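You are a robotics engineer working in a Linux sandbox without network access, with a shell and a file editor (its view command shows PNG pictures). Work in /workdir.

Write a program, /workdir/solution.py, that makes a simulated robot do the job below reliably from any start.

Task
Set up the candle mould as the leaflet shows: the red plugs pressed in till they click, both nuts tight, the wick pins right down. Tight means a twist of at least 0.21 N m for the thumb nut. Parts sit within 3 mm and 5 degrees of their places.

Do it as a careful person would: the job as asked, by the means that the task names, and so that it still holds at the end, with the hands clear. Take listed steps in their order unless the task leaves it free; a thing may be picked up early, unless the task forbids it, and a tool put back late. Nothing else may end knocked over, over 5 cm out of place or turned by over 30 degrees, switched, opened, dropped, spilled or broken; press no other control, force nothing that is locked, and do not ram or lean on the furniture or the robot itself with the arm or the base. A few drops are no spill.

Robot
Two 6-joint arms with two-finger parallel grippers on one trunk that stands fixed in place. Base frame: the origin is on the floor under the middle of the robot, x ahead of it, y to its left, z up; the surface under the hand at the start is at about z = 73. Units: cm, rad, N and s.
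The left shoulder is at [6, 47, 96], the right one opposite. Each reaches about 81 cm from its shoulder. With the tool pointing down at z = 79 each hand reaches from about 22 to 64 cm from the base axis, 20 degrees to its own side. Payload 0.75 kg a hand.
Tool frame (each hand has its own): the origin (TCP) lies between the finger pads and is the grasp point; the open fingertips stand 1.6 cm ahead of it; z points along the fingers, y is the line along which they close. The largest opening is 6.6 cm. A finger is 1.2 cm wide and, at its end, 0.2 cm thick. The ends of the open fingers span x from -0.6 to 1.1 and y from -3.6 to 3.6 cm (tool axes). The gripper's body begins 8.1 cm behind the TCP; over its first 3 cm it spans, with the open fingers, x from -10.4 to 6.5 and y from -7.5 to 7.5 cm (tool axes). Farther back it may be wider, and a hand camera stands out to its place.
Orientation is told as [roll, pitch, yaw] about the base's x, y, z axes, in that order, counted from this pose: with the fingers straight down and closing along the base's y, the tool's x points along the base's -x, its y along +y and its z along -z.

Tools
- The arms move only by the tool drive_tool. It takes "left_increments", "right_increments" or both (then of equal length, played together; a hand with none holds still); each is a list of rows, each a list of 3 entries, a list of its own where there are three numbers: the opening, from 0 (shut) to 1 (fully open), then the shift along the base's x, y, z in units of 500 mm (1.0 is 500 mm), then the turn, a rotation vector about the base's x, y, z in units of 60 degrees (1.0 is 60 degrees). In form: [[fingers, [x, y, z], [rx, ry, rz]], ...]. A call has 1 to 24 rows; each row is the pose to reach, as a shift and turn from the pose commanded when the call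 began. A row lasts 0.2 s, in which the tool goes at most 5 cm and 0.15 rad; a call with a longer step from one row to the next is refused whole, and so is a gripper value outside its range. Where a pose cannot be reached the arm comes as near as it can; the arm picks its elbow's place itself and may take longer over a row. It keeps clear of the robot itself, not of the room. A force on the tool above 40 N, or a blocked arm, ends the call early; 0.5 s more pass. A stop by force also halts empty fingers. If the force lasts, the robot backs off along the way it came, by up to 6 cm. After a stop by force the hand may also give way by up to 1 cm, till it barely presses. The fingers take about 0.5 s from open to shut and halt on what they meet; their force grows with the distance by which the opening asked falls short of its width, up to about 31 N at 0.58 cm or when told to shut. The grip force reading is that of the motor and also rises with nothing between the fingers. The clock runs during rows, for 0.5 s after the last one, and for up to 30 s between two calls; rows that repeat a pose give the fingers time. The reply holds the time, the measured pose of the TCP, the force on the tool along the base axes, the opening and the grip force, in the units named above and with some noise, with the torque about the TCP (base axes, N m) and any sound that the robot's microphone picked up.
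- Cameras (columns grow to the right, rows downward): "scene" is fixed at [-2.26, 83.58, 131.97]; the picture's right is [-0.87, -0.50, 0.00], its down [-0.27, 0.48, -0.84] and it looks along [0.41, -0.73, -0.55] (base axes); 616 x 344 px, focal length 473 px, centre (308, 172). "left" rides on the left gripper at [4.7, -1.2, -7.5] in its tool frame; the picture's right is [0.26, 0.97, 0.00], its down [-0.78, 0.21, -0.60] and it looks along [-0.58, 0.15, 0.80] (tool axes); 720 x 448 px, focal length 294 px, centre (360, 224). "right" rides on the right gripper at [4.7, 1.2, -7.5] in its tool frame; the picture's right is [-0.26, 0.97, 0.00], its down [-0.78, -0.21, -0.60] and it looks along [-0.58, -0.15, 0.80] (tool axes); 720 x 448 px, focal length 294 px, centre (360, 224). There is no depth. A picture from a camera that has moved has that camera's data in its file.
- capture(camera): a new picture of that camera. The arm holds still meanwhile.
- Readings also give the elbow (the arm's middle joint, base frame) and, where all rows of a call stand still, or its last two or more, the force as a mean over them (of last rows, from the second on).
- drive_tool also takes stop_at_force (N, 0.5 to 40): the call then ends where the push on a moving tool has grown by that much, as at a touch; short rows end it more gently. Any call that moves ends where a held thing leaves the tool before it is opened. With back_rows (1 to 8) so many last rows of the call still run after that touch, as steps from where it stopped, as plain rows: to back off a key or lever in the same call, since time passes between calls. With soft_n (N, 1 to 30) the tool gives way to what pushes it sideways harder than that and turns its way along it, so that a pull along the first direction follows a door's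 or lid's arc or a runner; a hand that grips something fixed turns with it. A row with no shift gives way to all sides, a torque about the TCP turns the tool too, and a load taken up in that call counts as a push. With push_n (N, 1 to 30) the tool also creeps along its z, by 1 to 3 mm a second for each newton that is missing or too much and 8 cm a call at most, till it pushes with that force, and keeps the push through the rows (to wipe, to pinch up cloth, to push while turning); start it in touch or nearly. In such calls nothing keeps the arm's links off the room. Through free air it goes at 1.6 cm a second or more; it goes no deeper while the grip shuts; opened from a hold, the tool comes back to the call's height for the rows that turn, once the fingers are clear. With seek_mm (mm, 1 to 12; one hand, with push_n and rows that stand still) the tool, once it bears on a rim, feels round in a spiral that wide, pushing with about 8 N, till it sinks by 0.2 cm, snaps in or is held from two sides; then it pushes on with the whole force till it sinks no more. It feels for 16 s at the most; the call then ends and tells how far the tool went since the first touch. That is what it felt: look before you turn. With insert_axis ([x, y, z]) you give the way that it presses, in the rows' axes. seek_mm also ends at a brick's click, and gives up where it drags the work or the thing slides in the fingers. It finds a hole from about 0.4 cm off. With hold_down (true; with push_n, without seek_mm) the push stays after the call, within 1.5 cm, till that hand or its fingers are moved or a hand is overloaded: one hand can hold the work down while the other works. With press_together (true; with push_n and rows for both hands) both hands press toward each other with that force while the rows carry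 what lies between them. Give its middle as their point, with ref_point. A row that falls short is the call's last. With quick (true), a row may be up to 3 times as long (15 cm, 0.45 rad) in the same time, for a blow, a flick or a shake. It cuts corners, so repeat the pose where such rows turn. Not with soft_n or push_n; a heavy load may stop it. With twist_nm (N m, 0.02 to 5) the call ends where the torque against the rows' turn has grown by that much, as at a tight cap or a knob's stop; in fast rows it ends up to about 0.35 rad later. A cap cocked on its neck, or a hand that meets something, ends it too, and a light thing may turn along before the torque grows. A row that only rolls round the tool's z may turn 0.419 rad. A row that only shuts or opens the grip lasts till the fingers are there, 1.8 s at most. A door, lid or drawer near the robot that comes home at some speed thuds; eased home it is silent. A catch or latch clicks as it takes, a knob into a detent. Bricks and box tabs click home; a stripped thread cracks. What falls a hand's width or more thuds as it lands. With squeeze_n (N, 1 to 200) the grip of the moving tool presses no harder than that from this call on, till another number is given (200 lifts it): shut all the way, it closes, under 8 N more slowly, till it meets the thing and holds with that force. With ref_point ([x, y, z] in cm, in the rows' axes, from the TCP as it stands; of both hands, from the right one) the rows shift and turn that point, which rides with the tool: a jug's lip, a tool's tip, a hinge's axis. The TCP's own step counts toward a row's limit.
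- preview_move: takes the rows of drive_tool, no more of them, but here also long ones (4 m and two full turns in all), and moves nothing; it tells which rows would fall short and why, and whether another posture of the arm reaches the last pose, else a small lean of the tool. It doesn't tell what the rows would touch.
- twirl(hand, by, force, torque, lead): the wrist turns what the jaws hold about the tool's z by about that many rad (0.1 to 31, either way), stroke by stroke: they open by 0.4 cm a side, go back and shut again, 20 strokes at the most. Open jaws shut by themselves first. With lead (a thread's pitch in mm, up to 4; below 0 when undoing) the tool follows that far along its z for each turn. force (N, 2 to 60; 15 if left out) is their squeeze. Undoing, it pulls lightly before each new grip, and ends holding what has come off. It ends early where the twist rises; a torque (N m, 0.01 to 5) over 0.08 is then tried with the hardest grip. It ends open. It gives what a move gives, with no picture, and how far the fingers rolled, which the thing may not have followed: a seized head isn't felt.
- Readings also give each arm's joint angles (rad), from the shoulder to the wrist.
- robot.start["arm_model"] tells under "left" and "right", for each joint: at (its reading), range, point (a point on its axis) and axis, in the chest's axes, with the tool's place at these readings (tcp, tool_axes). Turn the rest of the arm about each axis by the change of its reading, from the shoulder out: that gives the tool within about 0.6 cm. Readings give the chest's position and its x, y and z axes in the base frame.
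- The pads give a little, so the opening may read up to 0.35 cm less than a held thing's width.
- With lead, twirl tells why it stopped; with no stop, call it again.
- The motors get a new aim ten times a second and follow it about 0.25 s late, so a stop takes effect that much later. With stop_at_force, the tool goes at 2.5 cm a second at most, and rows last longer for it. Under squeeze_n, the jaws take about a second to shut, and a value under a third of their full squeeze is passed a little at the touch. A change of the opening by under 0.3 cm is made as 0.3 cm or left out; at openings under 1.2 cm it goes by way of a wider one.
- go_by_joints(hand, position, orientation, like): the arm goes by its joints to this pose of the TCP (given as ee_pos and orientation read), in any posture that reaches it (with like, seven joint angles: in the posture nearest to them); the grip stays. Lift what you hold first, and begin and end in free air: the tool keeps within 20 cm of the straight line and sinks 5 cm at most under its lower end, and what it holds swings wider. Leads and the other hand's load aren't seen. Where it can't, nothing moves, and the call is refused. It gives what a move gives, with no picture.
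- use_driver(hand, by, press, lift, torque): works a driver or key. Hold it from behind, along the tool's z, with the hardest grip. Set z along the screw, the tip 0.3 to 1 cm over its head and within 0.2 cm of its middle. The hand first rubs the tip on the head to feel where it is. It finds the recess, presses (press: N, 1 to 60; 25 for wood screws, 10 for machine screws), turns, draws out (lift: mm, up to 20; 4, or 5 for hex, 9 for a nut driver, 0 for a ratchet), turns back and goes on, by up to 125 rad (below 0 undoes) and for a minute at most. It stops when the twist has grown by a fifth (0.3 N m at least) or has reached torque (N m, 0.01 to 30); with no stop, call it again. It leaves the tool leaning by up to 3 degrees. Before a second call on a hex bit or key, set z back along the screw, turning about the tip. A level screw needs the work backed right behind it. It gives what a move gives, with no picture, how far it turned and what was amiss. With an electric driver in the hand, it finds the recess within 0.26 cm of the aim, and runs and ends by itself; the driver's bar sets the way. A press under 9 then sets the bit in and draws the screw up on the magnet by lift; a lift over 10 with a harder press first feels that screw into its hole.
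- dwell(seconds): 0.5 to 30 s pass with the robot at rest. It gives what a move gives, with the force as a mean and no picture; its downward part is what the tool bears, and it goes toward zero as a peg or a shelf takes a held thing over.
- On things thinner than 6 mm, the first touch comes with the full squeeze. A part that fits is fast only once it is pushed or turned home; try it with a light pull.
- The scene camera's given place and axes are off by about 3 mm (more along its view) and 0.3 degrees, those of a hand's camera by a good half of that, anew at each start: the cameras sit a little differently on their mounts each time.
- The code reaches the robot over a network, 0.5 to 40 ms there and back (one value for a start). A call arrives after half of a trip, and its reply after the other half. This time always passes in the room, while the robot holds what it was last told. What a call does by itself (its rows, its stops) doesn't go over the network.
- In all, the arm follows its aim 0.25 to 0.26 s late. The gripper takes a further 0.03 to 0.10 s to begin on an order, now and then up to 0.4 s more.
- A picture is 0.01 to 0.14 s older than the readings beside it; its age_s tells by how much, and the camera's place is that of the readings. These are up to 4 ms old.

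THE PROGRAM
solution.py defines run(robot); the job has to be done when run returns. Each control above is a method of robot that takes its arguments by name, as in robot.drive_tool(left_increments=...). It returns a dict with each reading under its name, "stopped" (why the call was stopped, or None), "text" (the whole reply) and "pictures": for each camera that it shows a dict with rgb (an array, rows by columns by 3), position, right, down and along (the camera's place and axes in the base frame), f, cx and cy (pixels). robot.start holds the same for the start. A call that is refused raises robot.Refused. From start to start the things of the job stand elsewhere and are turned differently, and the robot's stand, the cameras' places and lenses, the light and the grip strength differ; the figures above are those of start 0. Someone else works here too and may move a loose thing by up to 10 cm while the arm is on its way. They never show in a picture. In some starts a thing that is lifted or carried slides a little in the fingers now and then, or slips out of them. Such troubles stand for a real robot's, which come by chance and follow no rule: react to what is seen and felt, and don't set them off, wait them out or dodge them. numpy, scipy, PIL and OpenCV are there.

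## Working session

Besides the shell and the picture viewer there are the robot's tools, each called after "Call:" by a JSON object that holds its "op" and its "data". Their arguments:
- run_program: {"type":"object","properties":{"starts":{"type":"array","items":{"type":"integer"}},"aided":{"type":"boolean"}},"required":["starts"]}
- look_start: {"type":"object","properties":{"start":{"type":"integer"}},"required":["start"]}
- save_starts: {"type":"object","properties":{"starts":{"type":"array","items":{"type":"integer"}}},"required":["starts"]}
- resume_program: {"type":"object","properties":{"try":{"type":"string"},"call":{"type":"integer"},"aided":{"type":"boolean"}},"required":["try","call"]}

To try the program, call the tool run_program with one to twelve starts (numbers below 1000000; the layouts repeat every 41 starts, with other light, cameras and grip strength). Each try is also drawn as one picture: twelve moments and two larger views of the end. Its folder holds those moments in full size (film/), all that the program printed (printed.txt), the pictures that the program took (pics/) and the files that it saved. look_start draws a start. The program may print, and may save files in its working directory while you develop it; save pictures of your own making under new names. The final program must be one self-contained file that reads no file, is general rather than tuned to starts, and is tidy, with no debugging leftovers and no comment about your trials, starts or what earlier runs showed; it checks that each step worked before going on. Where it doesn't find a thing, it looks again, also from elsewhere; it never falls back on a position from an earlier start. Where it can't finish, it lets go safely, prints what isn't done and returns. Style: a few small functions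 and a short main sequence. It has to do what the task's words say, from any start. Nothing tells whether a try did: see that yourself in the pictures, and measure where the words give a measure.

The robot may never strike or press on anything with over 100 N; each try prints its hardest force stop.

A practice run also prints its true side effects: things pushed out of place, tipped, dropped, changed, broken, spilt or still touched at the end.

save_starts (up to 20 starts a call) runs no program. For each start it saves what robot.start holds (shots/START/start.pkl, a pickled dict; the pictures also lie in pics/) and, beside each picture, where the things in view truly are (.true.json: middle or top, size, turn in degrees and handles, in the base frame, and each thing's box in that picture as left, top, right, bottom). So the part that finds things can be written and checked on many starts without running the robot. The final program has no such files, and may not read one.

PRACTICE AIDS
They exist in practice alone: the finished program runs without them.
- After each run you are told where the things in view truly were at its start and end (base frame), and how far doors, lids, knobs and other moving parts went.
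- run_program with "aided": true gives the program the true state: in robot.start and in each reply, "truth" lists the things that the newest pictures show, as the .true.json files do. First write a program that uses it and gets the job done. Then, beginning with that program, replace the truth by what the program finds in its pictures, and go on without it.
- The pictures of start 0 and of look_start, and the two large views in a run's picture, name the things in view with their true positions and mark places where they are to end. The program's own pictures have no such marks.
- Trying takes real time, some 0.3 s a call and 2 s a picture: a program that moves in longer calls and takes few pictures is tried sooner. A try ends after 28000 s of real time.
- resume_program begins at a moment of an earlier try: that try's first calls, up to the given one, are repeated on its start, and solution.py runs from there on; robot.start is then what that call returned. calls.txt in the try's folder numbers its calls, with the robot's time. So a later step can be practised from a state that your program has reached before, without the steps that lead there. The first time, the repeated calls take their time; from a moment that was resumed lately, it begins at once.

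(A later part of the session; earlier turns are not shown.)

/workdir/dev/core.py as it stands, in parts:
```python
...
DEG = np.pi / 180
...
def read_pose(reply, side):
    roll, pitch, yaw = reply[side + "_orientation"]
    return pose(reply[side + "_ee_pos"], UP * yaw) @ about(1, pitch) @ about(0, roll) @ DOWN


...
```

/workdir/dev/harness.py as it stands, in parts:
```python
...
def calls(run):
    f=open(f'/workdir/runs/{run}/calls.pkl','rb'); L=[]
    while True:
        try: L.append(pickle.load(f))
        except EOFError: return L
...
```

```bash
cd /workdir; for s in 12 0; do echo start $s; grep "screw" runs/025_start$s/log.txt | cut -c1-40; grep -A90 "checkpoint down" runs/025_start$s/log.txt | grep "turned\|TIGHT\|corners\|heard\|left the" | head -34 | cut -c1-190 | tr -s ' '; done
```

```text
start 12
  screw right 10 195.0 {('r', 10): 195.0
  screw left 35 120.0 {('l', 20): 60.0, 
 turned 5.62 3-9 1369.0 [ 0.04 -0.12 -0.02] -50 F [-1.6, 2.1, -0.2] T [0.11, 0.09, 0.07] 2.69 33.2 clicks 4 0 [(87.5, 152.0), (87.5, -76.0)]
 turned 5.62 6-12 1402.2 [0.06 0.1 0.04] 35 F [4.0, 2.9, -0.7] T [-0.04, 0.03, 0.05] 2.69 33.6 clicks 4 0 [(87.5, 152.0), (87.5, -122.0)]
 turned 5.75 6-12 1422.7 [ 0.07 0.1 -0.2 ] 35 F [3.6, 3.1, -5.4] T [0.06, -0.19, 0.04] 2.69 33.0 clicks 4 0 [(87.5, 152.0), (87.5, -167.0)]
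 turned 5.75 3-9 1461.2 [-0.02 -0.05 -0.1 ] -50 F [-4.8, 2.4, 0.8] T [-0.1, -0.21, -0.01] 2.69 33.3 clicks 4 0 [(87.5, 108.0), (87.5, -167.0)]
 turned 5.88 3-9 1490.9 [-0.03 -0.07 -0.06] -50 F [-1.5, 1.8, 0.0] T [0.07, 0.0, 0.06] 2.69 32.7 clicks 4 0 [(87.5, 63.0), (87.5, -167.0)]
 turned 5.88 6-12 1522.3 [ 0.03 0.07 -0.21] 36 F [6.7, 4.1, -0.9] T [-0.06, 0.14, 0.08] 2.69 32.4 clicks 4 0 [(87.5, 63.0), (87.5, 148.0)]
 turned 6.00 6-12 1546.0 [0.1 0.12 0.18] 36 F [4.1, 3.0, 0.9] T [-0.01, 0.1, 0.07] 2.69 33.6 clicks 4 0 [(87.5, 63.0), (87.5, 103.0)]
 turned 6.00 3-9 1582.6 [-0.02 -0.05 -0.11] -50 F [-1.6, 1.1, 1.5] T [0.11, 0.07, 0.05] 2.69 32.4 clicks 4 0 [(87.4, 18.0), (87.5, 103.0)]
 turned 6.12 3-9 1613.0 [-0.05 -0.01 -0.04] -50 F [-2.5, 2.4, 0.1] T [0.12, 0.02, 0.12] 2.69 33.0 clicks 4 0 [(87.4, -27.0), (87.5, 103.0)]
 turned 6.12 6-12 1643.0 [ 0.08 0.12 -0.11] 36 F [5.5, 2.7, -3.5] T [0.22, -0.09, 0.21] 2.69 32.8 clicks 4 0 [(87.4, -27.0), (87.4, 59.0)]
 turned 6.25 6-12 1663.8 [ 0.08 0.06 -0.17] 36 F [5.0, 3.2, 0.1] T [0.14, 0.15, 0.46] 2.69 32.5 clicks 4 0 [(87.4, -27.0), (87.4, 16.0)]
 TIGHT 6.12 3-3 1688.5 [-0.01 -0.02 0.09] -7 F [1.2, -1.0, -5.4] T [0.04, -0.2, 0.02] 2.69 32.2 clicks 4 0 [(87.4, -29.0), (87.4, 16.0)]
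 turned 6.38 3-15 1726.6 [-0.02 -0.03 -0.02] -95 F [-4.2, 2.3, -0.1] T [0.0, -0.09, 0.22] 2.88 33.0 clicks 4 0 [(87.4, -89.0), (87.4, 16.0)]
 TIGHT 6.25 6-6 1754.8 [-0.01 0.19 0.12] 79 F [3.1, 1.3, 0.7] T [0.03, 0.27, 0.13] 2.74 33.1 clicks 4 0 [(87.4, -89.0), (87.4, 15.0)]
 STOP ["right joints allow a turn about the tool's z of: [2.094, -3.84]", 'stopped in row 7 (right hand): the held thing left the tool; the commanded pose is now the measured one']
 turned 6.50 6-18 1782.8 [ 1.87 -0.66 0.68] -11 F [-1.1, -0.8, -0.1] T [0.01, -0.01, -0.03] 0.0 25.8 clicks 4 0 [(87.4, -89.0), (87.4, 13.0)]
 corners 2.86
 TIGHT 6.38 0-0 1815.2 [ 0. -0.02 -0.07] 17 F [3.1, -2.5, 0.6] T [0.29, 0.05, 0.19] 2.77 33.2 clicks 4 0 [(87.4, -89.0), (87.4, 13.0)]
 TIGHT 6.50 0-6 1846.4 [-0.02 -0.03 -0.04] -26 F [3.0, -2.9, -2.3] T [0.23, -0.01, 0.06] 2.69 30.2 clicks 4 0 [(87.4, -91.0), (87.4, 13.0)]
 TIGHT 6.50 6-6 1874.0 [ 0.01 0.2 -0.07] 79 F [3.4, 0.8, 0.5] T [0.02, 0.22, 0.08] 2.69 33.2 clicks 4 0 [(87.4, -91.0), (87.4, 13.0)]
start 0
  screw right 42 135.0 {('l', 28): 75.0,
  screw left 10 285.0 {('l', 10): 285.0,
 turned 5.62 15-21 1260.0 [-0.04 -0.02 -0.02] -49 F [-1.7, 1.5, 2.7] T [-0.03, 0.25, 0.01] 2.7 31.1 clicks 4 0 [(87.5, -27.0), (87.5, 20.0)]
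 turned 5.62 3-9 1298.5 [-0.15 -0.07 -0.08] 41 F [2.9, 3.6, 1.0] T [-0.01, 0.11, 0.01] 2.7 30.6 clicks 4 0 [(87.5, -27.0), (87.5, -26.0)]
 turned 5.75 3-9 1329.7 [-0.19 -0.14 -0.04] 41 F [5.1, 4.9, -0.4] T [0.06, 0.16, 0.1] 2.7 31.0 clicks 4 0 [(87.5, -27.0), (87.5, -71.0)]
 turned 5.75 15-21 1358.8 [ 0. -0.08 -0.02] -49 F [-1.9, 0.6, 0.0] T [0.0, -0.21, 0.07] 2.7 31.4 clicks 4 0 [(87.5, -71.0), (87.5, -71.0)]
 turned 5.88 15-21 1377.5 [ 0.03 -0.09 -0.02] -49 F [-2.5, 1.3, 0.2] T [0.01, -0.25, 0.05] 2.7 30.8 clicks 4 0 [(87.5, -117.0), (87.5, -71.0)]
 turned 5.88 3-9 1414.4 [-0.17 -0.15 -0.02] 42 F [4.6, 4.0, 0.6] T [0.07, 0.0, 0.07] 2.7 30.7 clicks 4 0 [(87.5, -117.0), (87.5, -116.0)]
 turned 6.00 3-9 1445.0 [-0.14 -0.09 0.04] 42 F [5.6, 3.6, 0.1] T [0.05, 0.13, 0.07] 2.7 30.9 clicks 4 0 [(87.5, -117.0), (87.4, -161.0)]
 turned 6.00 15-21 1473.2 [-0.03 -0.03 -0.08] -49 F [-2.5, 1.2, -0.2] T [-0.05, -0.27, 0.05] 2.7 31.0 clicks 4 0 [(87.5, -162.0), (87.4, -161.0)]
 turned 6.12 15-21 1493.7 [-0.02 -0.05 -0.06] -49 F [-2.3, -0.3, 0.2] T [0.06, -0.34, 0.18] 2.7 30.6 clicks 4 0 [(87.4, 154.0), (87.4, -161.0)]
 TIGHT 6.06 3-6 1525.8 [-0.11 -0.11 -0.11] 64 F [2.0, 1.7, -2.2] T [-0.02, 0.0, 0.0] 2.7 31.0 clicks 4 0 [(87.4, 154.0), (87.4, 178.0)]
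 turned 6.31 0-12 1572.3 [-0.1 0.01 -0.04] 19 F [-0.8, -1.3, 0.5] T [0.13, 0.06, 0.07] 2.81 31.3 clicks 4 0 [(87.4, 154.0), (87.4, 122.0)]
 TIGHT 6.15 15-16 1595.8 [ 0.1 -0.08 -0.03] -12 F [0.9, -0.8, -0.2] T [-0.01, 0.2, -0.03] 2.7 30.9 clicks 4 0 [(87.4, 146.0), (87.4, 122.0)]
 TIGHT 6.15 10-10 1611.0 [ 0.05 -0.03 -0.02] 32 F [1.1, -1.5, 0.5] T [0.23, 0.26, 0.06] 2.7 31.1 clicks 4 0 [(87.4, 145.0), (87.4, 122.0)]
 corners 2.81
 corners 2.87
 corners 2.81
```

```bash
cd /workdir; grep -B3 -A3 "STOP" runs/025_start5/log.txt | head -12| cut -c1-170 | tr -s ' '; for s in 0 3 5 6; do echo "=== start $s"; grep -B9 -A7 "Trying" runs/025_start$s/log.txt | cut -c1-200 | tr -s ' '; done
```

```text
 turned 1.88 0-30 1159.0 [-0.03 -0.09 -0.26] -140 F [-1.3, 1.1, 0.9] T [-0.02, 0.08, 0.06] 2.72 13.0 clicks 4 0 
 turned 2.50 0-30 1178.2 [-0.17 -0.2 -0.28] -140 F [-4.6, 2.8, -0.2] T [-0.04, -0.01, 0.07] 2.72 12.7 clicks 4 0 
 turned 3.12 0-30 1197.4 [-0.16 -0.15 -0.3 ] -140 F [-3.6, 2.1, 1.2] T [-0.13, -0.11, 0.06] 2.72 15.2 clicks 4 0 
 STOP ["left joints allow a turn about the tool's z of: [4.712, -1.222]", 'stopped in row 7 (left hand): the torque grew by the amount asked; the commanded pose is now
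 TIGHT 3.21 0-4 1211.0 [ 0.06 0.05 -0.28] 54 F [-0.2, 1.4, 0.0] T [-0.01, -0.1, 0.0] 2.72 14.2 clicks 4 0 
== checkpoint down call 555 t 1217.0 {'cpu': (0, 162), 'go_by_joints': (3, 3), 'drive_tool': (460, 1789), 'capture': (92, 107)}
 settle [0.8]
--
 settle [1.4]
 turned 6.25 12-18 1620.9 [-0.16 -0.03 0.18] 13 F [-1.1, -1.5, 0.2] T [-0.23, 0.08, 0.31] 2.7 33.2 clicks 4 0 [(87.4, -12.0), (87.4, 82.0)]
 settle [1.6]
 STOP ["left joints allow a turn about the tool's z of: [3.84, -2.094]", 'stopped in row 4 (left hand): the torque grew by the amount asked; the commanded pose is now 
=== start 0
 down [ 0.05 -0.04 1.32] [ 0.3 0.1 -0.3] [-1.6, 1.4, 1.7] 2.75 3
 22 [0.03 0.01 1.11] [0.1 0.3 0.5] [-3.5, 2.9, 23.5] 2.75 4
 check plug [-0.5 -0.3 -0. ] [-0.1 0.2 -0. ] 0.88 0.93 43 error 0.01 true-est [0. 0. 0.] 15.0 0
== checkpoint plug call 175 t 346.6 {'cpu': (0, 102), 'go_by_joints': (2, 2), 'drive_tool': (130, 529), 'capture': (43, 55)}
 pick tube [6.6 3. 0. ] left tilt 10 0 hd -34 to [0. 7.5 2.6] hd -82 cost 0.6 t 346.6 call 175
 located [ 0.02 0.03 -0.01] 0.95 96 others []
 settle [3.1, 1.8, 1.1]
 width 3.31 31.2 off [0.1 0.05 0.11]
 STOP ["left joints allow a turn about the tool's z of: [2.967, -2.967]", 'stopped in row 5 (left hand): the held thing left the tool; the commanded pose is now the measured one']
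Trying again, since stopped in row 5 (left hand): the held thing left the tool; the commanded pose is now the measured one.
 found tube [6.44 3.12] 0.87 291
 pick tube [6.4 3.1 0. ] left tilt 20 0 hd -22 to [0. 7.5 2.6] hd -82 cost 0.7 t 379.2 call 194
 located [ 0. 0. -0.02] 0.88 96 others []
 settle [0.4]
 width 3.36 31.6 off [ 0.05 -0.03 0.09]
 in hand [-0.1 0.3 -0.1] [-0. -0. -0.] [0.91, 0.91] 86 base [(0.67, 61)] [-0.2 -0. 0. ] 
 true-est [-0.2 0.2 -0.7] -169.0 1
=== start 3
 check plug [-0.4 -0.2 0.5] [-0.1 0. -0. ] 0.8 0.86 43 error 0.05 true-est [0. 0. 0.] -130.0 0
 pick plug [-6.4 25.9 -0. ] left tilt 20 0 hd -68 to [ 0. -2.5 1.2] hd -58 cost 0.7 t 209.0 call 98
 located [ 0.04 -0. 0. ] 0.89 63 others [('tube', 41, 0.55, 83), ('pin', 48, 0.5, 28)]
 settle [0.3]
 width 3.05 12.0 off [ 0.27 -0.23 0.12]
 in hand [1.4 0.4 2.5] [-0.1 -0.3 -0.1] [0.42, 0.44] 47 base [(0.83, 43)] [0.1 0.1 0. ] 
 true-est [ 1.8 -0.9 1. ] 4.0 8
 settle [2.6, 0.7]
 probe [ 0.26 -0.29 1.97] [ 0. -0.9 0. ] [-0.8, 1.3, 3.8] 3.41 1
Trying again, since a plug has slipped out of the fingers.
 found plug [ 0.08 -2.22] 0.57 60
== checkpoint trouble call 123 t 263.3 {'cpu': (0, 131), 'go_by_joints': (2, 3), 'drive_tool': (84, 335), 'capture': (37, 44)}
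Not done: there is no way to bring a plug to its place. Still to be put in place: plugs, tubes, pan, bar, nuts, pins.
=== start 5
 true-est [ 1.4 -1.4 0.1] 152.0 4
 settle [1.1, 1.7, 1.1]
 probe [ 0.09 -0.31 1.95] [-0.2 -0.4 -0.1] [-6.0, 5.5, 6.0] 3.25 0
 in hand [-0.4 0.8 3.8] [-0.8 -0. -0.2] [0.62, 0.59] 49 base [(0.82, 54)] [-0.1 0.1 -0. ] 
 true-est [ 1.9 -0.7 -3.4] 152.0 6
 settle [0.2]
 probe [ 0.25 -0.44 2.37] [-0.4 -1. 0.4] [-6.5, 7.1, 8.2] 3.25 0
 in hand [-2.7 0.4 -2.1] [-1.2 12.3 0. ] [0.41, 0.77] 50 base [(0.71, 55)] [ 0. 0.2 -0.2] 
 true-est [ 1.3 -0.4 -1.2] 152.0 13
Trying again, since out of the left arm's reach.
 in hand [ 0.7 0.2 -0.2] [-0.3 -0.3 -0.1] [0.76, 0.76] 49 base [(0.83, 16)] [0. 0. 0.] 
 true-est [ 0.2 0.2 -0.8] 178.0 1
 settle [1.0]
 found plug [-7.6 19. ] 0.86 218
 pick plug [-17.8 19.3 0. ] right tilt 42 0 hd 68 to [ 0. -7.5 1.2] hd -18 cost 1.4 t 196.8 call 146
 located [-0.03 -0.02 -0.04] 0.89 61 others [('nut', 25, 0.5, 25)]
 settle [0.7]
=== start 6
 down [0.01 0.07 1.42] [-0. -0. 0.1] [-1.3, -1.5, 2.3] 2.75 1
 22 [-0. 0.03 1.29] [-0. -0. -0.1] [-1.6, -2.9, 23.4] 2.77 2
 check plug [-0.7 -0. 0.3] [0.1 1. 0. ] 0.78 0.87 43 error 0.07 true-est [0. 0. 0.] -125.0 0
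 pick plug [-19.6 16.2 0. ] right tilt 0 0 hd 69 to [0. 2.5 1.2] hd 45 cost 0.3 t 193.3 call 95
 located [0.04 0.01 0.01] 0.85 69 others []
 settle [0.7]
 width 3.17 11.2 off [-0.02 -0.18 -0.01]
 in hand [ 6.1 0.1 -4.8] [ -0.2 -12.4 0. ] [0.42, 0.53] 52 base [(0.73, 38)] [-0. 0. -0.1] SLID
 true-est [-2.6 -2. 6.5] -180.0 11
Trying again, since out of the right arm's reach.
== checkpoint trouble call 104 t 210.4 {'cpu': (0, 95), 'go_by_joints': (2, 2), 'drive_tool': (70, 261), 'capture': (32, 39)}
Not done: the right arm has no clear way. Still to be put in place: plugs, tubes, pan, bar, nuts, pins.
```

```bash
cd /workdir; for s in 18 28 33 34; do echo "=== start $s"; grep -B11 -A5 "Trying" runs/025_start$s/log.txt | grep -v rivals | cut -c1-200 | tr -s ' '; done
```

```text
=== start 18
 settle [1.7, 1.7, 0.8]
 width 1.94 30.5 off [ 0.17 -0.05 0.31]
 in hand [0. 0.8 0.4] [ 0.9 0.8 -0.6] [0.52, 0.56] 65 base [(0.15, 6)] [-0. 0. 0.] 
 true-est [-0.1 0.9 -0.7] 90.0 0
 settle [1.2, 1.0, 1.3, 1.3, 1.9, 2.4]
 probe [ 0.18 0.02 14.84] [0.2 0.4 0.1] [0.4, 0.1, 1.1] 1.94 4
 down [ 0.23 -0.03 13.63] [0.9 0.4 0.1] [-0.6, 4.2, 9.9] 1.94 4
 3 [ 0.24 -0.01 13.58] [0.9 0.5 0.1] [-3.1, 1.9, 9.5] 1.94 4
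 check bar [-1.9 0.1 16.9] [ 4.7 -1. 0.6] 0.18 0.39 102 error 2.81 true-est [ 2. 1. 14.7] 91.0 7
 check bar [-2.3 -0.1 1.7] [ 0.7 -0.4 0.8] 0.31 0.29 200 error 0.33 true-est [ 2. 1. 14.7] 91.0 7
Trying again, since a bar is not where it was left.
 found bar [12.91 7.12] 0.96 15
 shove 1 -1.5977194657209992 [[13.82 -8.15 0.31]
 [13.85 -8.65 0.31]] None
 shove -1 12.646038800082747 [[11.99 22.39 0.31]
 [12.82 8.67 0.31]] None
=== start 28
 in hand [0.4 0.3 0. ] [-0.2 -0.1 -0.2] [0.99, 0.97] 79 base [(0.29, 24)] [0. 0. 0.] 
 true-est [0.1 0.6 0.6] 90.0 0
 settle [3.5, 2.8, 1.7, 2.2, 1.0]
 probe [ 0.04 0.03 14.45] [-0.2 0.1 -0.3] [0.9, 1.0, 0.1] 5.15 4
 down [ 0.01 -0.01 11.16] [-0.1 0.1 -0.5] [0.3, 0.2, 0.7] 5.15 4
 3 [ 0.07 0.05 11.09] [ 0.1 -0.1 -0.4] [0.4, 0.7, 9.1] 5.15 4
 check pan [ 0.3 0.7 -0.4] [ 0.1 0.2 -0.2] 0.96 0.98 82 error 0.07 true-est [ 0. 1. -0.3] 90.0 0
== checkpoint pan call 249 t 516.5 {'cpu': (0, 115), 'go_by_joints': (2, 2), 'drive_tool': (193, 755), 'capture': (54, 66)}
 pick bar [-8.5 -2.7 0. ] right tilt 35 -11 hd 5 to [-15.7 -0.8 0. ] hd 0 cost 4.2 t 516.5 call 249
 located [-0.14 -0.02 -0. ] 0.17 111 others []
Trying again, since a bar is not where it was.
 found bar [-12.08 3.31] 0.79 310
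 pick bar [-12.1 3.3 0. ] left tilt 42 0 hd -176 to [ 0. 0. 12.5] hd 180 cost 0.5 t 374.8 call 259
 located [-0. -0.02 0.03] 0.92 87 others []
 settle [0.7]
--
 settle [0.5]
 width 2.72 20.0 off [0.07 0.01 0.16]
 in hand [0.1 0.2 0.3] [-0.4 0.5 -0. ] [0.64, 0.55] 43 base [(0.94, 18)] [0. 0. 0.] 
 true-est [-0.5 1. 0.5] 7.0 1
 settle [1.2]
 check nut [ 0.9 0.2 -1.3] [-0.1 0.1 0. ] 0.8 0.78 65 error 0.14 true-est [-0. 0.7 -0.5] 8.0 0
 pick nut [-15.7 -0.8 0. ] right tilt 10 0 hd 59 to [ 0. -11.8 14.4] hd 39 cost 0.0 t 546.8 call 307
 located [ 0.07 0.03 -0.02] 0.88 64 others []
 settle [1.4]
 width 2.9 18.5 off [0.05 0.15 0.1 ]
 STOP ["right joints allow a turn about the tool's z of: [2.967, -2.967]", 'heard: thud', 'stopped in row 8 (right hand): the held thing left the tool; the commanded pose is now the measured one']
Trying again, since stopped in row 8 (right hand): the held thing left the tool; the commanded pose is now the measured one.
 found nut [-11.69 -3.27] 0.87 173
 pick nut [-11.7 -3.3 -0. ] right tilt 20 0 hd 30 to [ 0. -11.8 14.4] hd 39 cost 0.4 t 657.3 call 326
 located [ 0.05 -0.05 -0.03] 0.84 65 others []
 settle [1.3]
 width 2.92 18.3 off [0.07 0.03 0.11]
=== start 33
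 in hand [-2.2 0. -1.9] [-0.3 1.6 0. ] [0.77, 0.84] 51 base [(0.75, 54)] [-0.1 0. -0.1] 
 true-est [ 1. -0.6 -1.2] -144.0 3
 settle [0.8]
 probe [ 0.23 -0.28 2.08] [-0.2 -0.6 -0.2] [-4.4, 6.2, 6.2] 2.76 1
 in hand [-3.2 0.1 0.2] [0.5 7.9 0.1] [0.66, 0.8] 52 base [(0.85, 54)] [ 0. -0.1 -0. ] 
 true-est [ 1.7 -0.5 -1.4] -143.0 8
 settle [1.9, 1.0]
 probe [-0.15 0.01 1.42] [ 0. -0.1 -0.2] [-2.4, 4.8, 3.3] 2.76 1
 down [-0.06 -0.05 1.41] [0.1 0.1 0. ] [-6.5, 8.7, 6.2] 2.76 1
 22 [-0.06 -0. 1.14] [0.2 0.1 0. ] [-8.2, 9.6, 29.3] 2.78 2
 STOP ["left joints allow a turn about the tool's z of: [4.189, -1.745]", 'stopped in row 4 (left hand): the held thing left the tool; the commanded pose is now the measured one']
Trying again, since stopped in row 4 (left hand): the held thing left the tool; the commanded pose is now the measured one.
 found plug [ 0.24 -2.41] 0.69 60
== checkpoint trouble call 139 t 280.4 {'cpu': (0, 112), 'go_by_joints': (3, 4), 'drive_tool': (98, 380), 'capture': (38, 49)}
Not done: there is no way to bring a plug to its place. Still to be put in place: plugs, tubes, pan, bar, nuts, pins.
=== start 34
 true-est [-0.3 0. 0.5] 14.0 3
 settle [0.9]
 probe [-0.08 -0.2 1.34] [-0.3 -0.3 0. ] [-0.7, -0.4, 0.6] 3.21 1
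 down [-0.1 -0.16 1.33] [ 0.2 -0.2 -0.4] [-1.6, 0.3, 1.6] 3.23 1
 22 [-0.14 -0.16 1.15] [ 0.4 -0. -0.8] [2.8, -5.8, 17.3] 3.23 2
 check plug [-0. -0.1 -0.1] [-0. 0.2 -0. ] 0.83 0.83 46 error 0.02 true-est [0. 0. 0.] 14.0 0
 pick plug [-8. 27.4 0. ] left tilt 0 0 hd -29 to [0. 2.5 1.2] hd -49 cost 0.1 t 186.1 call 91
 located [-0. -0.01 -0.02] 0.85 69 others []
 settle [0.7]
 width 3.37 12.2 off [-0.05 -0.01 0.02]
 STOP ["left joints allow a turn about the tool's z of: [2.967, -2.967]", 'stopped in row 4 (left hand): the held thing left the tool; the commanded pose is now the measured one']
Trying again, since stopped in row 4 (left hand): the held thing left the tool; the commanded pose is now the measured one.
 found plug [-8.05 27.35] 0.9 219
 pick plug [-8.1 27.4 -0. ] left tilt 10 0 hd -29 to [0. 2.5 1.2] hd -49 cost 0.4 t 213.8 call 108
 located [ 0.07 -0. -0.02] 0.86 69 others []
 settle [1.9, 0.8]
 width 2.55 11.7 off [ 0.29 -0.09 0.15]
--
 settle [1.9, 1.1]
 width 1.87 33.3 off [ 0.29 -0.06 0.3 ]
 in hand [ 0.3 0.3 -0.1] [0.2 0.3 0.7] [0.54, 0.57] 50 base [(0.03, 3)] [-0. 0. 0.] 
 true-est [ 0.3 0.7 -0.5] -89.0 0
 settle [1.2, 2.2, 1.3, 2.1, 1.9, 1.5]
 probe [ 0. 0.04 14.53] [ 0. -0.1 0.3] [0.0, -0.9, 0.6] 1.87 4
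 down [ 0.01 0.09 13.33] [0.7 0. 0.1] [-4.1, -5.9, 9.5] 1.87 4
 3 [ 0.02 0.1 13.33] [0.7 0. 0.1] [-3.5, -6.6, 13.6] 1.87 4
 check bar [-0.8 -0. -9.2] [ 0.8 -1.1 0.1] 0.13 0.24 72 error 1.12 true-est [0. 1. 7.7] -90.0 0
 check bar [ 0.1 -0.1 -14.4] [-0. 0.2 -0. ] 0.19 0.27 117 error 1.45 true-est [0. 1. 7.7] -90.0 0
Trying again, since a bar is not where it was left.
 found bar [3.8 0.59] 0.72 35
 shove 1 4.913699454992534 [[ 3.82 -14.71 0.3 ]
 [ 3.81 -8.7 0.3 ]] None
 shove -1 6.086317920667787 [[ 3.78 15.89 0.3 ]
 [ 3.79 8.7 0.3 ]] None
```

```bash
cd /workdir/dev; cat > pw.py <<'E'
from harness import *
from core import *
import glob,os
rows=[]
for d in sorted(glob.glob('../runs/025_*')):
    run=os.path.basename(d); L=calls(run); truth=None
    for n,(name,k,r) in enumerate(L):
        if name=='capture' and r.get('truth'): truth=r['truth']
        if k.get('squeeze_n')==14:
            s='left' if 'left_increments' in k else 'right'; T=read_pose(r,s)
            p=min((t for t in truth if t['name']=='rubber plug'),key=lambda t:norm(np.array(t['centre'])-T[:3,3]))
            hd=np.arctan2(T[1,1],T[0,1])/DEG; tilt=np.arccos(-T[2,2])/DEG
            rows.append(((hd-p['yaw'])%90,r[s+'_grip_width'],r[s+'_finger_force'],tilt,run[4:],n,(hd-p['yaw'])%360,L[n-1][2][s+'_grip_width']))
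for x in sorted(rows): print('%3.0f w %.2f F %.1f tilt %2.0f %s %d  %3.0f pre %.2f'%x)
E
python3 pw.py; cd ..; grep -h -A3 "pick plug" runs/025_*/log.txt | grep width | sort | cut -c1-60 | awk '{printf "%s%s",$0,(NR%3?" | ":"\n")}' | tr -s ' '
```

```text
  5 w 2.46 F 11.2 tilt 32 start6 61  185 pre 3.59
  7 w 2.49 F 12.6 tilt 28 start0 161   97 pre 3.63
 15 w 2.52 F 10.6 tilt 19 start28 118  285 pre 3.60
 16 w 2.66 F 9.5 tilt 30 start5 172  286 pre 3.63
 16 w 2.44 F 11.4 tilt 28 start6 81  196 pre 3.59
 16 w 2.91 F 11.5 tilt 40 start5 211   16 pre 3.63
 17 w 2.42 F 11.4 tilt 44 start28 78  287 pre 3.60
 19 w 2.84 F 12.3 tilt 43 start33 98  199 pre 3.60
 19 w 2.56 F 10.7 tilt 29 start28 97  109 pre 3.58
 26 w 2.99 F 9.1 tilt 21 start34 79   26 pre 3.63
 27 w 3.05 F 12.0 tilt 21 start3 104   27 pre 3.64
 31 w 2.55 F 11.6 tilt 41 start5 192  301 pre 3.61
 33 w 2.62 F 10.0 tilt 21 start34 59  123 pre 3.61
 36 w 2.58 F 10.2 tilt 44 start12 216  126 pre 3.61
 37 w 2.54 F 11.6 tilt 30 start33 78  127 pre 3.56
 44 w 3.17 F 11.2 tilt  4 start6 100  314 pre 3.57
 46 w 2.49 F 11.0 tilt 42 start39 104  136 pre 3.60
 47 w 2.55 F 12.9 tilt 34 start18 151  137 pre 3.60
 51 w 2.43 F 12.3 tilt 41 start5 153  231 pre 3.57
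 51 w 2.58 F 10.4 tilt  8 start12 78  141 pre 3.61
 52 w 2.55 F 12.7 tilt 41 start18 132  142 pre 3.62
 53 w 2.55 F 14.1 tilt 33 start18 112   53 pre 3.60
 55 w 3.02 F 10.8 tilt  8 start12 139  145 pre 3.58
 57 w 2.59 F 9.6 tilt 35 start3 80  147 pre 3.62
 57 w 2.58 F 11.1 tilt 35 start12 95  237 pre 3.64
 60 w 2.89 F 10.9 tilt 41 start5 112  240 pre 3.61
 64 w 3.29 F 11.7 tilt  2 start0 132  154 pre 3.57
 64 w 2.44 F 12.3 tilt 35 start12 155  244 pre 3.58
 67 w 3.37 F 12.2 tilt  2 start34 97  157 pre 3.63
 70 w 2.52 F 10.9 tilt 37 start28 140  160 pre 3.59
 71 w 3.00 F 9.1 tilt  2 start12 175  161 pre 3.70
 71 w 3.12 F 14.3 tilt 11 start0 98  161 pre 3.55
 72 w 2.44 F 12.6 tilt 37 start18 93  342 pre 3.57
 76 w 2.99 F 9.9 tilt 34 start39 122   76 pre 3.60
 76 w 2.55 F 11.7 tilt 11 start34 114  166 pre 3.52
 77 w 2.97 F 10.9 tilt 30 start34 132  167 pre 3.59
 83 w 3.10 F 11.4 tilt 21 start0 76  263 pre 3.59
 86 w 2.46 F 11.7 tilt 28 start12 192  266 pre 3.64
 87 w 2.46 F 12.1 tilt 27 start39 83  177 pre 3.65
 88 w 2.55 F 11.0 tilt 42 start39 60   88 pre 3.60
 width 2.42 11.4 off [ 0.47 -0.06 0.13] | width 2.43 12.3 off [0.42 0.08 0.26] | width 2.44 11.4 off [ 0.32 -0.07 0.23]
 width 2.44 12.3 off [0.44 0.02 0.23] | width 2.44 12.6 off [0.43 0.05 0.27] | width 2.46 11.2 off [ 0.33 -0. 0.28]
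 width 2.46 11.7 off [0.28 0.15 0.25] | width 2.46 12.1 off [ 0.14 -0.28 0.23] | width 2.49 11.0 off [ 0.28 -0.02 0.24]
 width 2.49 12.6 off [0.27 0.07 0.12] | width 2.52 10.6 off [0.34 0.11 0.15] | width 2.52 10.9 off [0.44 0.01 0.25]
 width 2.54 11.6 off [0.32 0.28 0.28] | width 2.55 11.0 off [ 0.27 -0.06 0.23] | width 2.55 11.6 off [ 0.39 -0.06 0.17]
 width 2.55 11.7 off [ 0.29 -0.09 0.15] | width 2.55 12.7 off [ 0.35 -0.08 0.23] | width 2.55 12.9 off [ 0.3 -0.06 0.19]
 width 2.55 14.1 off [ 0.21 -0.11 0.26] | width 2.56 10.7 off [ 0.3 -0.12 0.19] | width 2.58 10.2 off [ 0.33 -0.1 0.23]
 width 2.58 10.4 off [ 0.14 -0.13 0.15] | width 2.58 11.1 off [0.27 0.13 0.3 ] | width 2.59 9.6 off [0.22 0.06 0.27]
 width 2.62 10.0 off [ 0.32 -0.03 0.14] | width 2.66 9.5 off [0.22 0.06 0.27] | width 2.84 12.3 off [0.28 0.17 0.24]
 width 2.89 10.9 off [0.38 0.04 0.17] | width 2.91 11.5 off [ 0.31 -0.13 0.2 ] | width 2.97 10.9 off [-0.18 0.13 0.27]
 width 2.99 9.1 off [ 0.01 -0.1 0.19] | width 2.99 9.9 off [0.18 0.02 0.2 ] | width 3.0 9.1 off [-0.02 -0.02 0.1 ]
 width 3.02 10.8 off [0.09 0.13 0.12] | width 3.05 12.0 off [ 0.27 -0.23 0.12] | width 3.1 11.4 off [ 0.11 -0.07 0.2 ]
 width 3.12 14.3 off [ 0.04 -0.03 0.08] | width 3.17 11.2 off [-0.02 -0.18 -0.01] | width 3.29 11.7 off [ 0.03 0.01 -0.01]
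 width 3.37 12.2 off [-0.05 -0.01 0.02] | 
```

```bash
cd /workdir; ls; ls dev src; wc -l src/*.py dev/*.py; cat dev/mk.sh; cat solution.py
```

```text
dev
mont.py
pics
runs
shots
solution.py
src
start0
stats.py
v
dev:
__pycache__
ba.py
brute.py
brute2.py
cal.py
core.py
core_025.py
draw.py
dry.py
dryrun.py
ds.py
fake.py
fing.py
fr.py
fr2.py
fr3.py
geo.pkl
harness.py
ih.py
jl.py
kerr.pkl
kerr.py
kerr2.py
kin.py
ko.py
leaf.json
leaf.py
lf.py
lg.py
lib0.py
lib1.py
mk.sh
nr.py
o1.txt
o2.txt
pl2.py
plan.py
pw.py
sheet.py
sol_full.py
sol_pipeline.py
src_v1
src_v2
t1.py
t10.py
t11.py
t12.py
t13.py
t14.py
t2.py
t3.py
t4.py
t5.py
t6.py
t7.py
t8.py
t9.py

src:
a_geo.py
b_see.py
c_arm.py
d_bench.py
e_plan.py
f_job.py
   251 src/a_geo.py
   158 src/b_see.py
   306 src/c_arm.py
   273 src/d_bench.py
   205 src/e_plan.py
   407 src/f_job.py
    72 dev/ba.py
    22 dev/brute.py
    29 dev/brute2.py
   112 dev/cal.py
  1600 dev/core.py
  1600 dev/core_025.py
    15 dev/draw.py
     8 dev/dry.py
    37 dev/dryrun.py
    19 dev/ds.py
    16 dev/fake.py
    41 dev/fing.py
    16 dev/fr.py
    17 dev/fr2.py
    19 dev/fr3.py
    66 dev/harness.py
    12 dev/ih.py
    21 dev/jl.py
    23 dev/kerr.py
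    28 dev/kerr2.py
    26 dev/kin.py
    10 dev/ko.py
    12 dev/leaf.py
    19 dev/lf.py
     8 dev/lg.py
    30 dev/lib0.py
    35 dev/lib1.py
    21 dev/nr.py
    14 dev/pl2.py
    66 dev/plan.py
    14 dev/pw.py
    11 dev/sheet.py
    13 dev/sol_full.py
    15 dev/sol_pipeline.py
    24 dev/t1.py
    10 dev/t10.py
     7 dev/t11.py
    17 dev/t12.py
     8 dev/t13.py
     8 dev/t14.py
    16 dev/t2.py
    17 dev/t3.py
     5 dev/t4.py
    16 dev/t5.py
    14 dev/t6.py
    20 dev/t7.py
    18 dev/t8.py
    26 dev/t9.py
  5873 total
#!/bin/bash
cd /workdir/src && cat [a-z]_*.py > ../dev/core.py
import os
for v in ('OMP_NUM_THREADS','OPENBLAS_NUM_THREADS'): os.environ[v]='1'
import sys; sys.path.insert(0,'/workdir/dev')
import core, traceback
from harness import *
cv2.setNumThreads(1)
def run(robot):
    r=Rec(robot); so=sys.stdout; sys.stdout=open('log.txt','w',buffering=1)
    try: core.run(r)
    except Exception: traceback.print_exc(file=sys.stdout); raise
    finally:
        sys.stdout=so
        print(''.join(l for l in open('log.txt') if not l.startswith((' ','=','left','right','leaflet'))))
```

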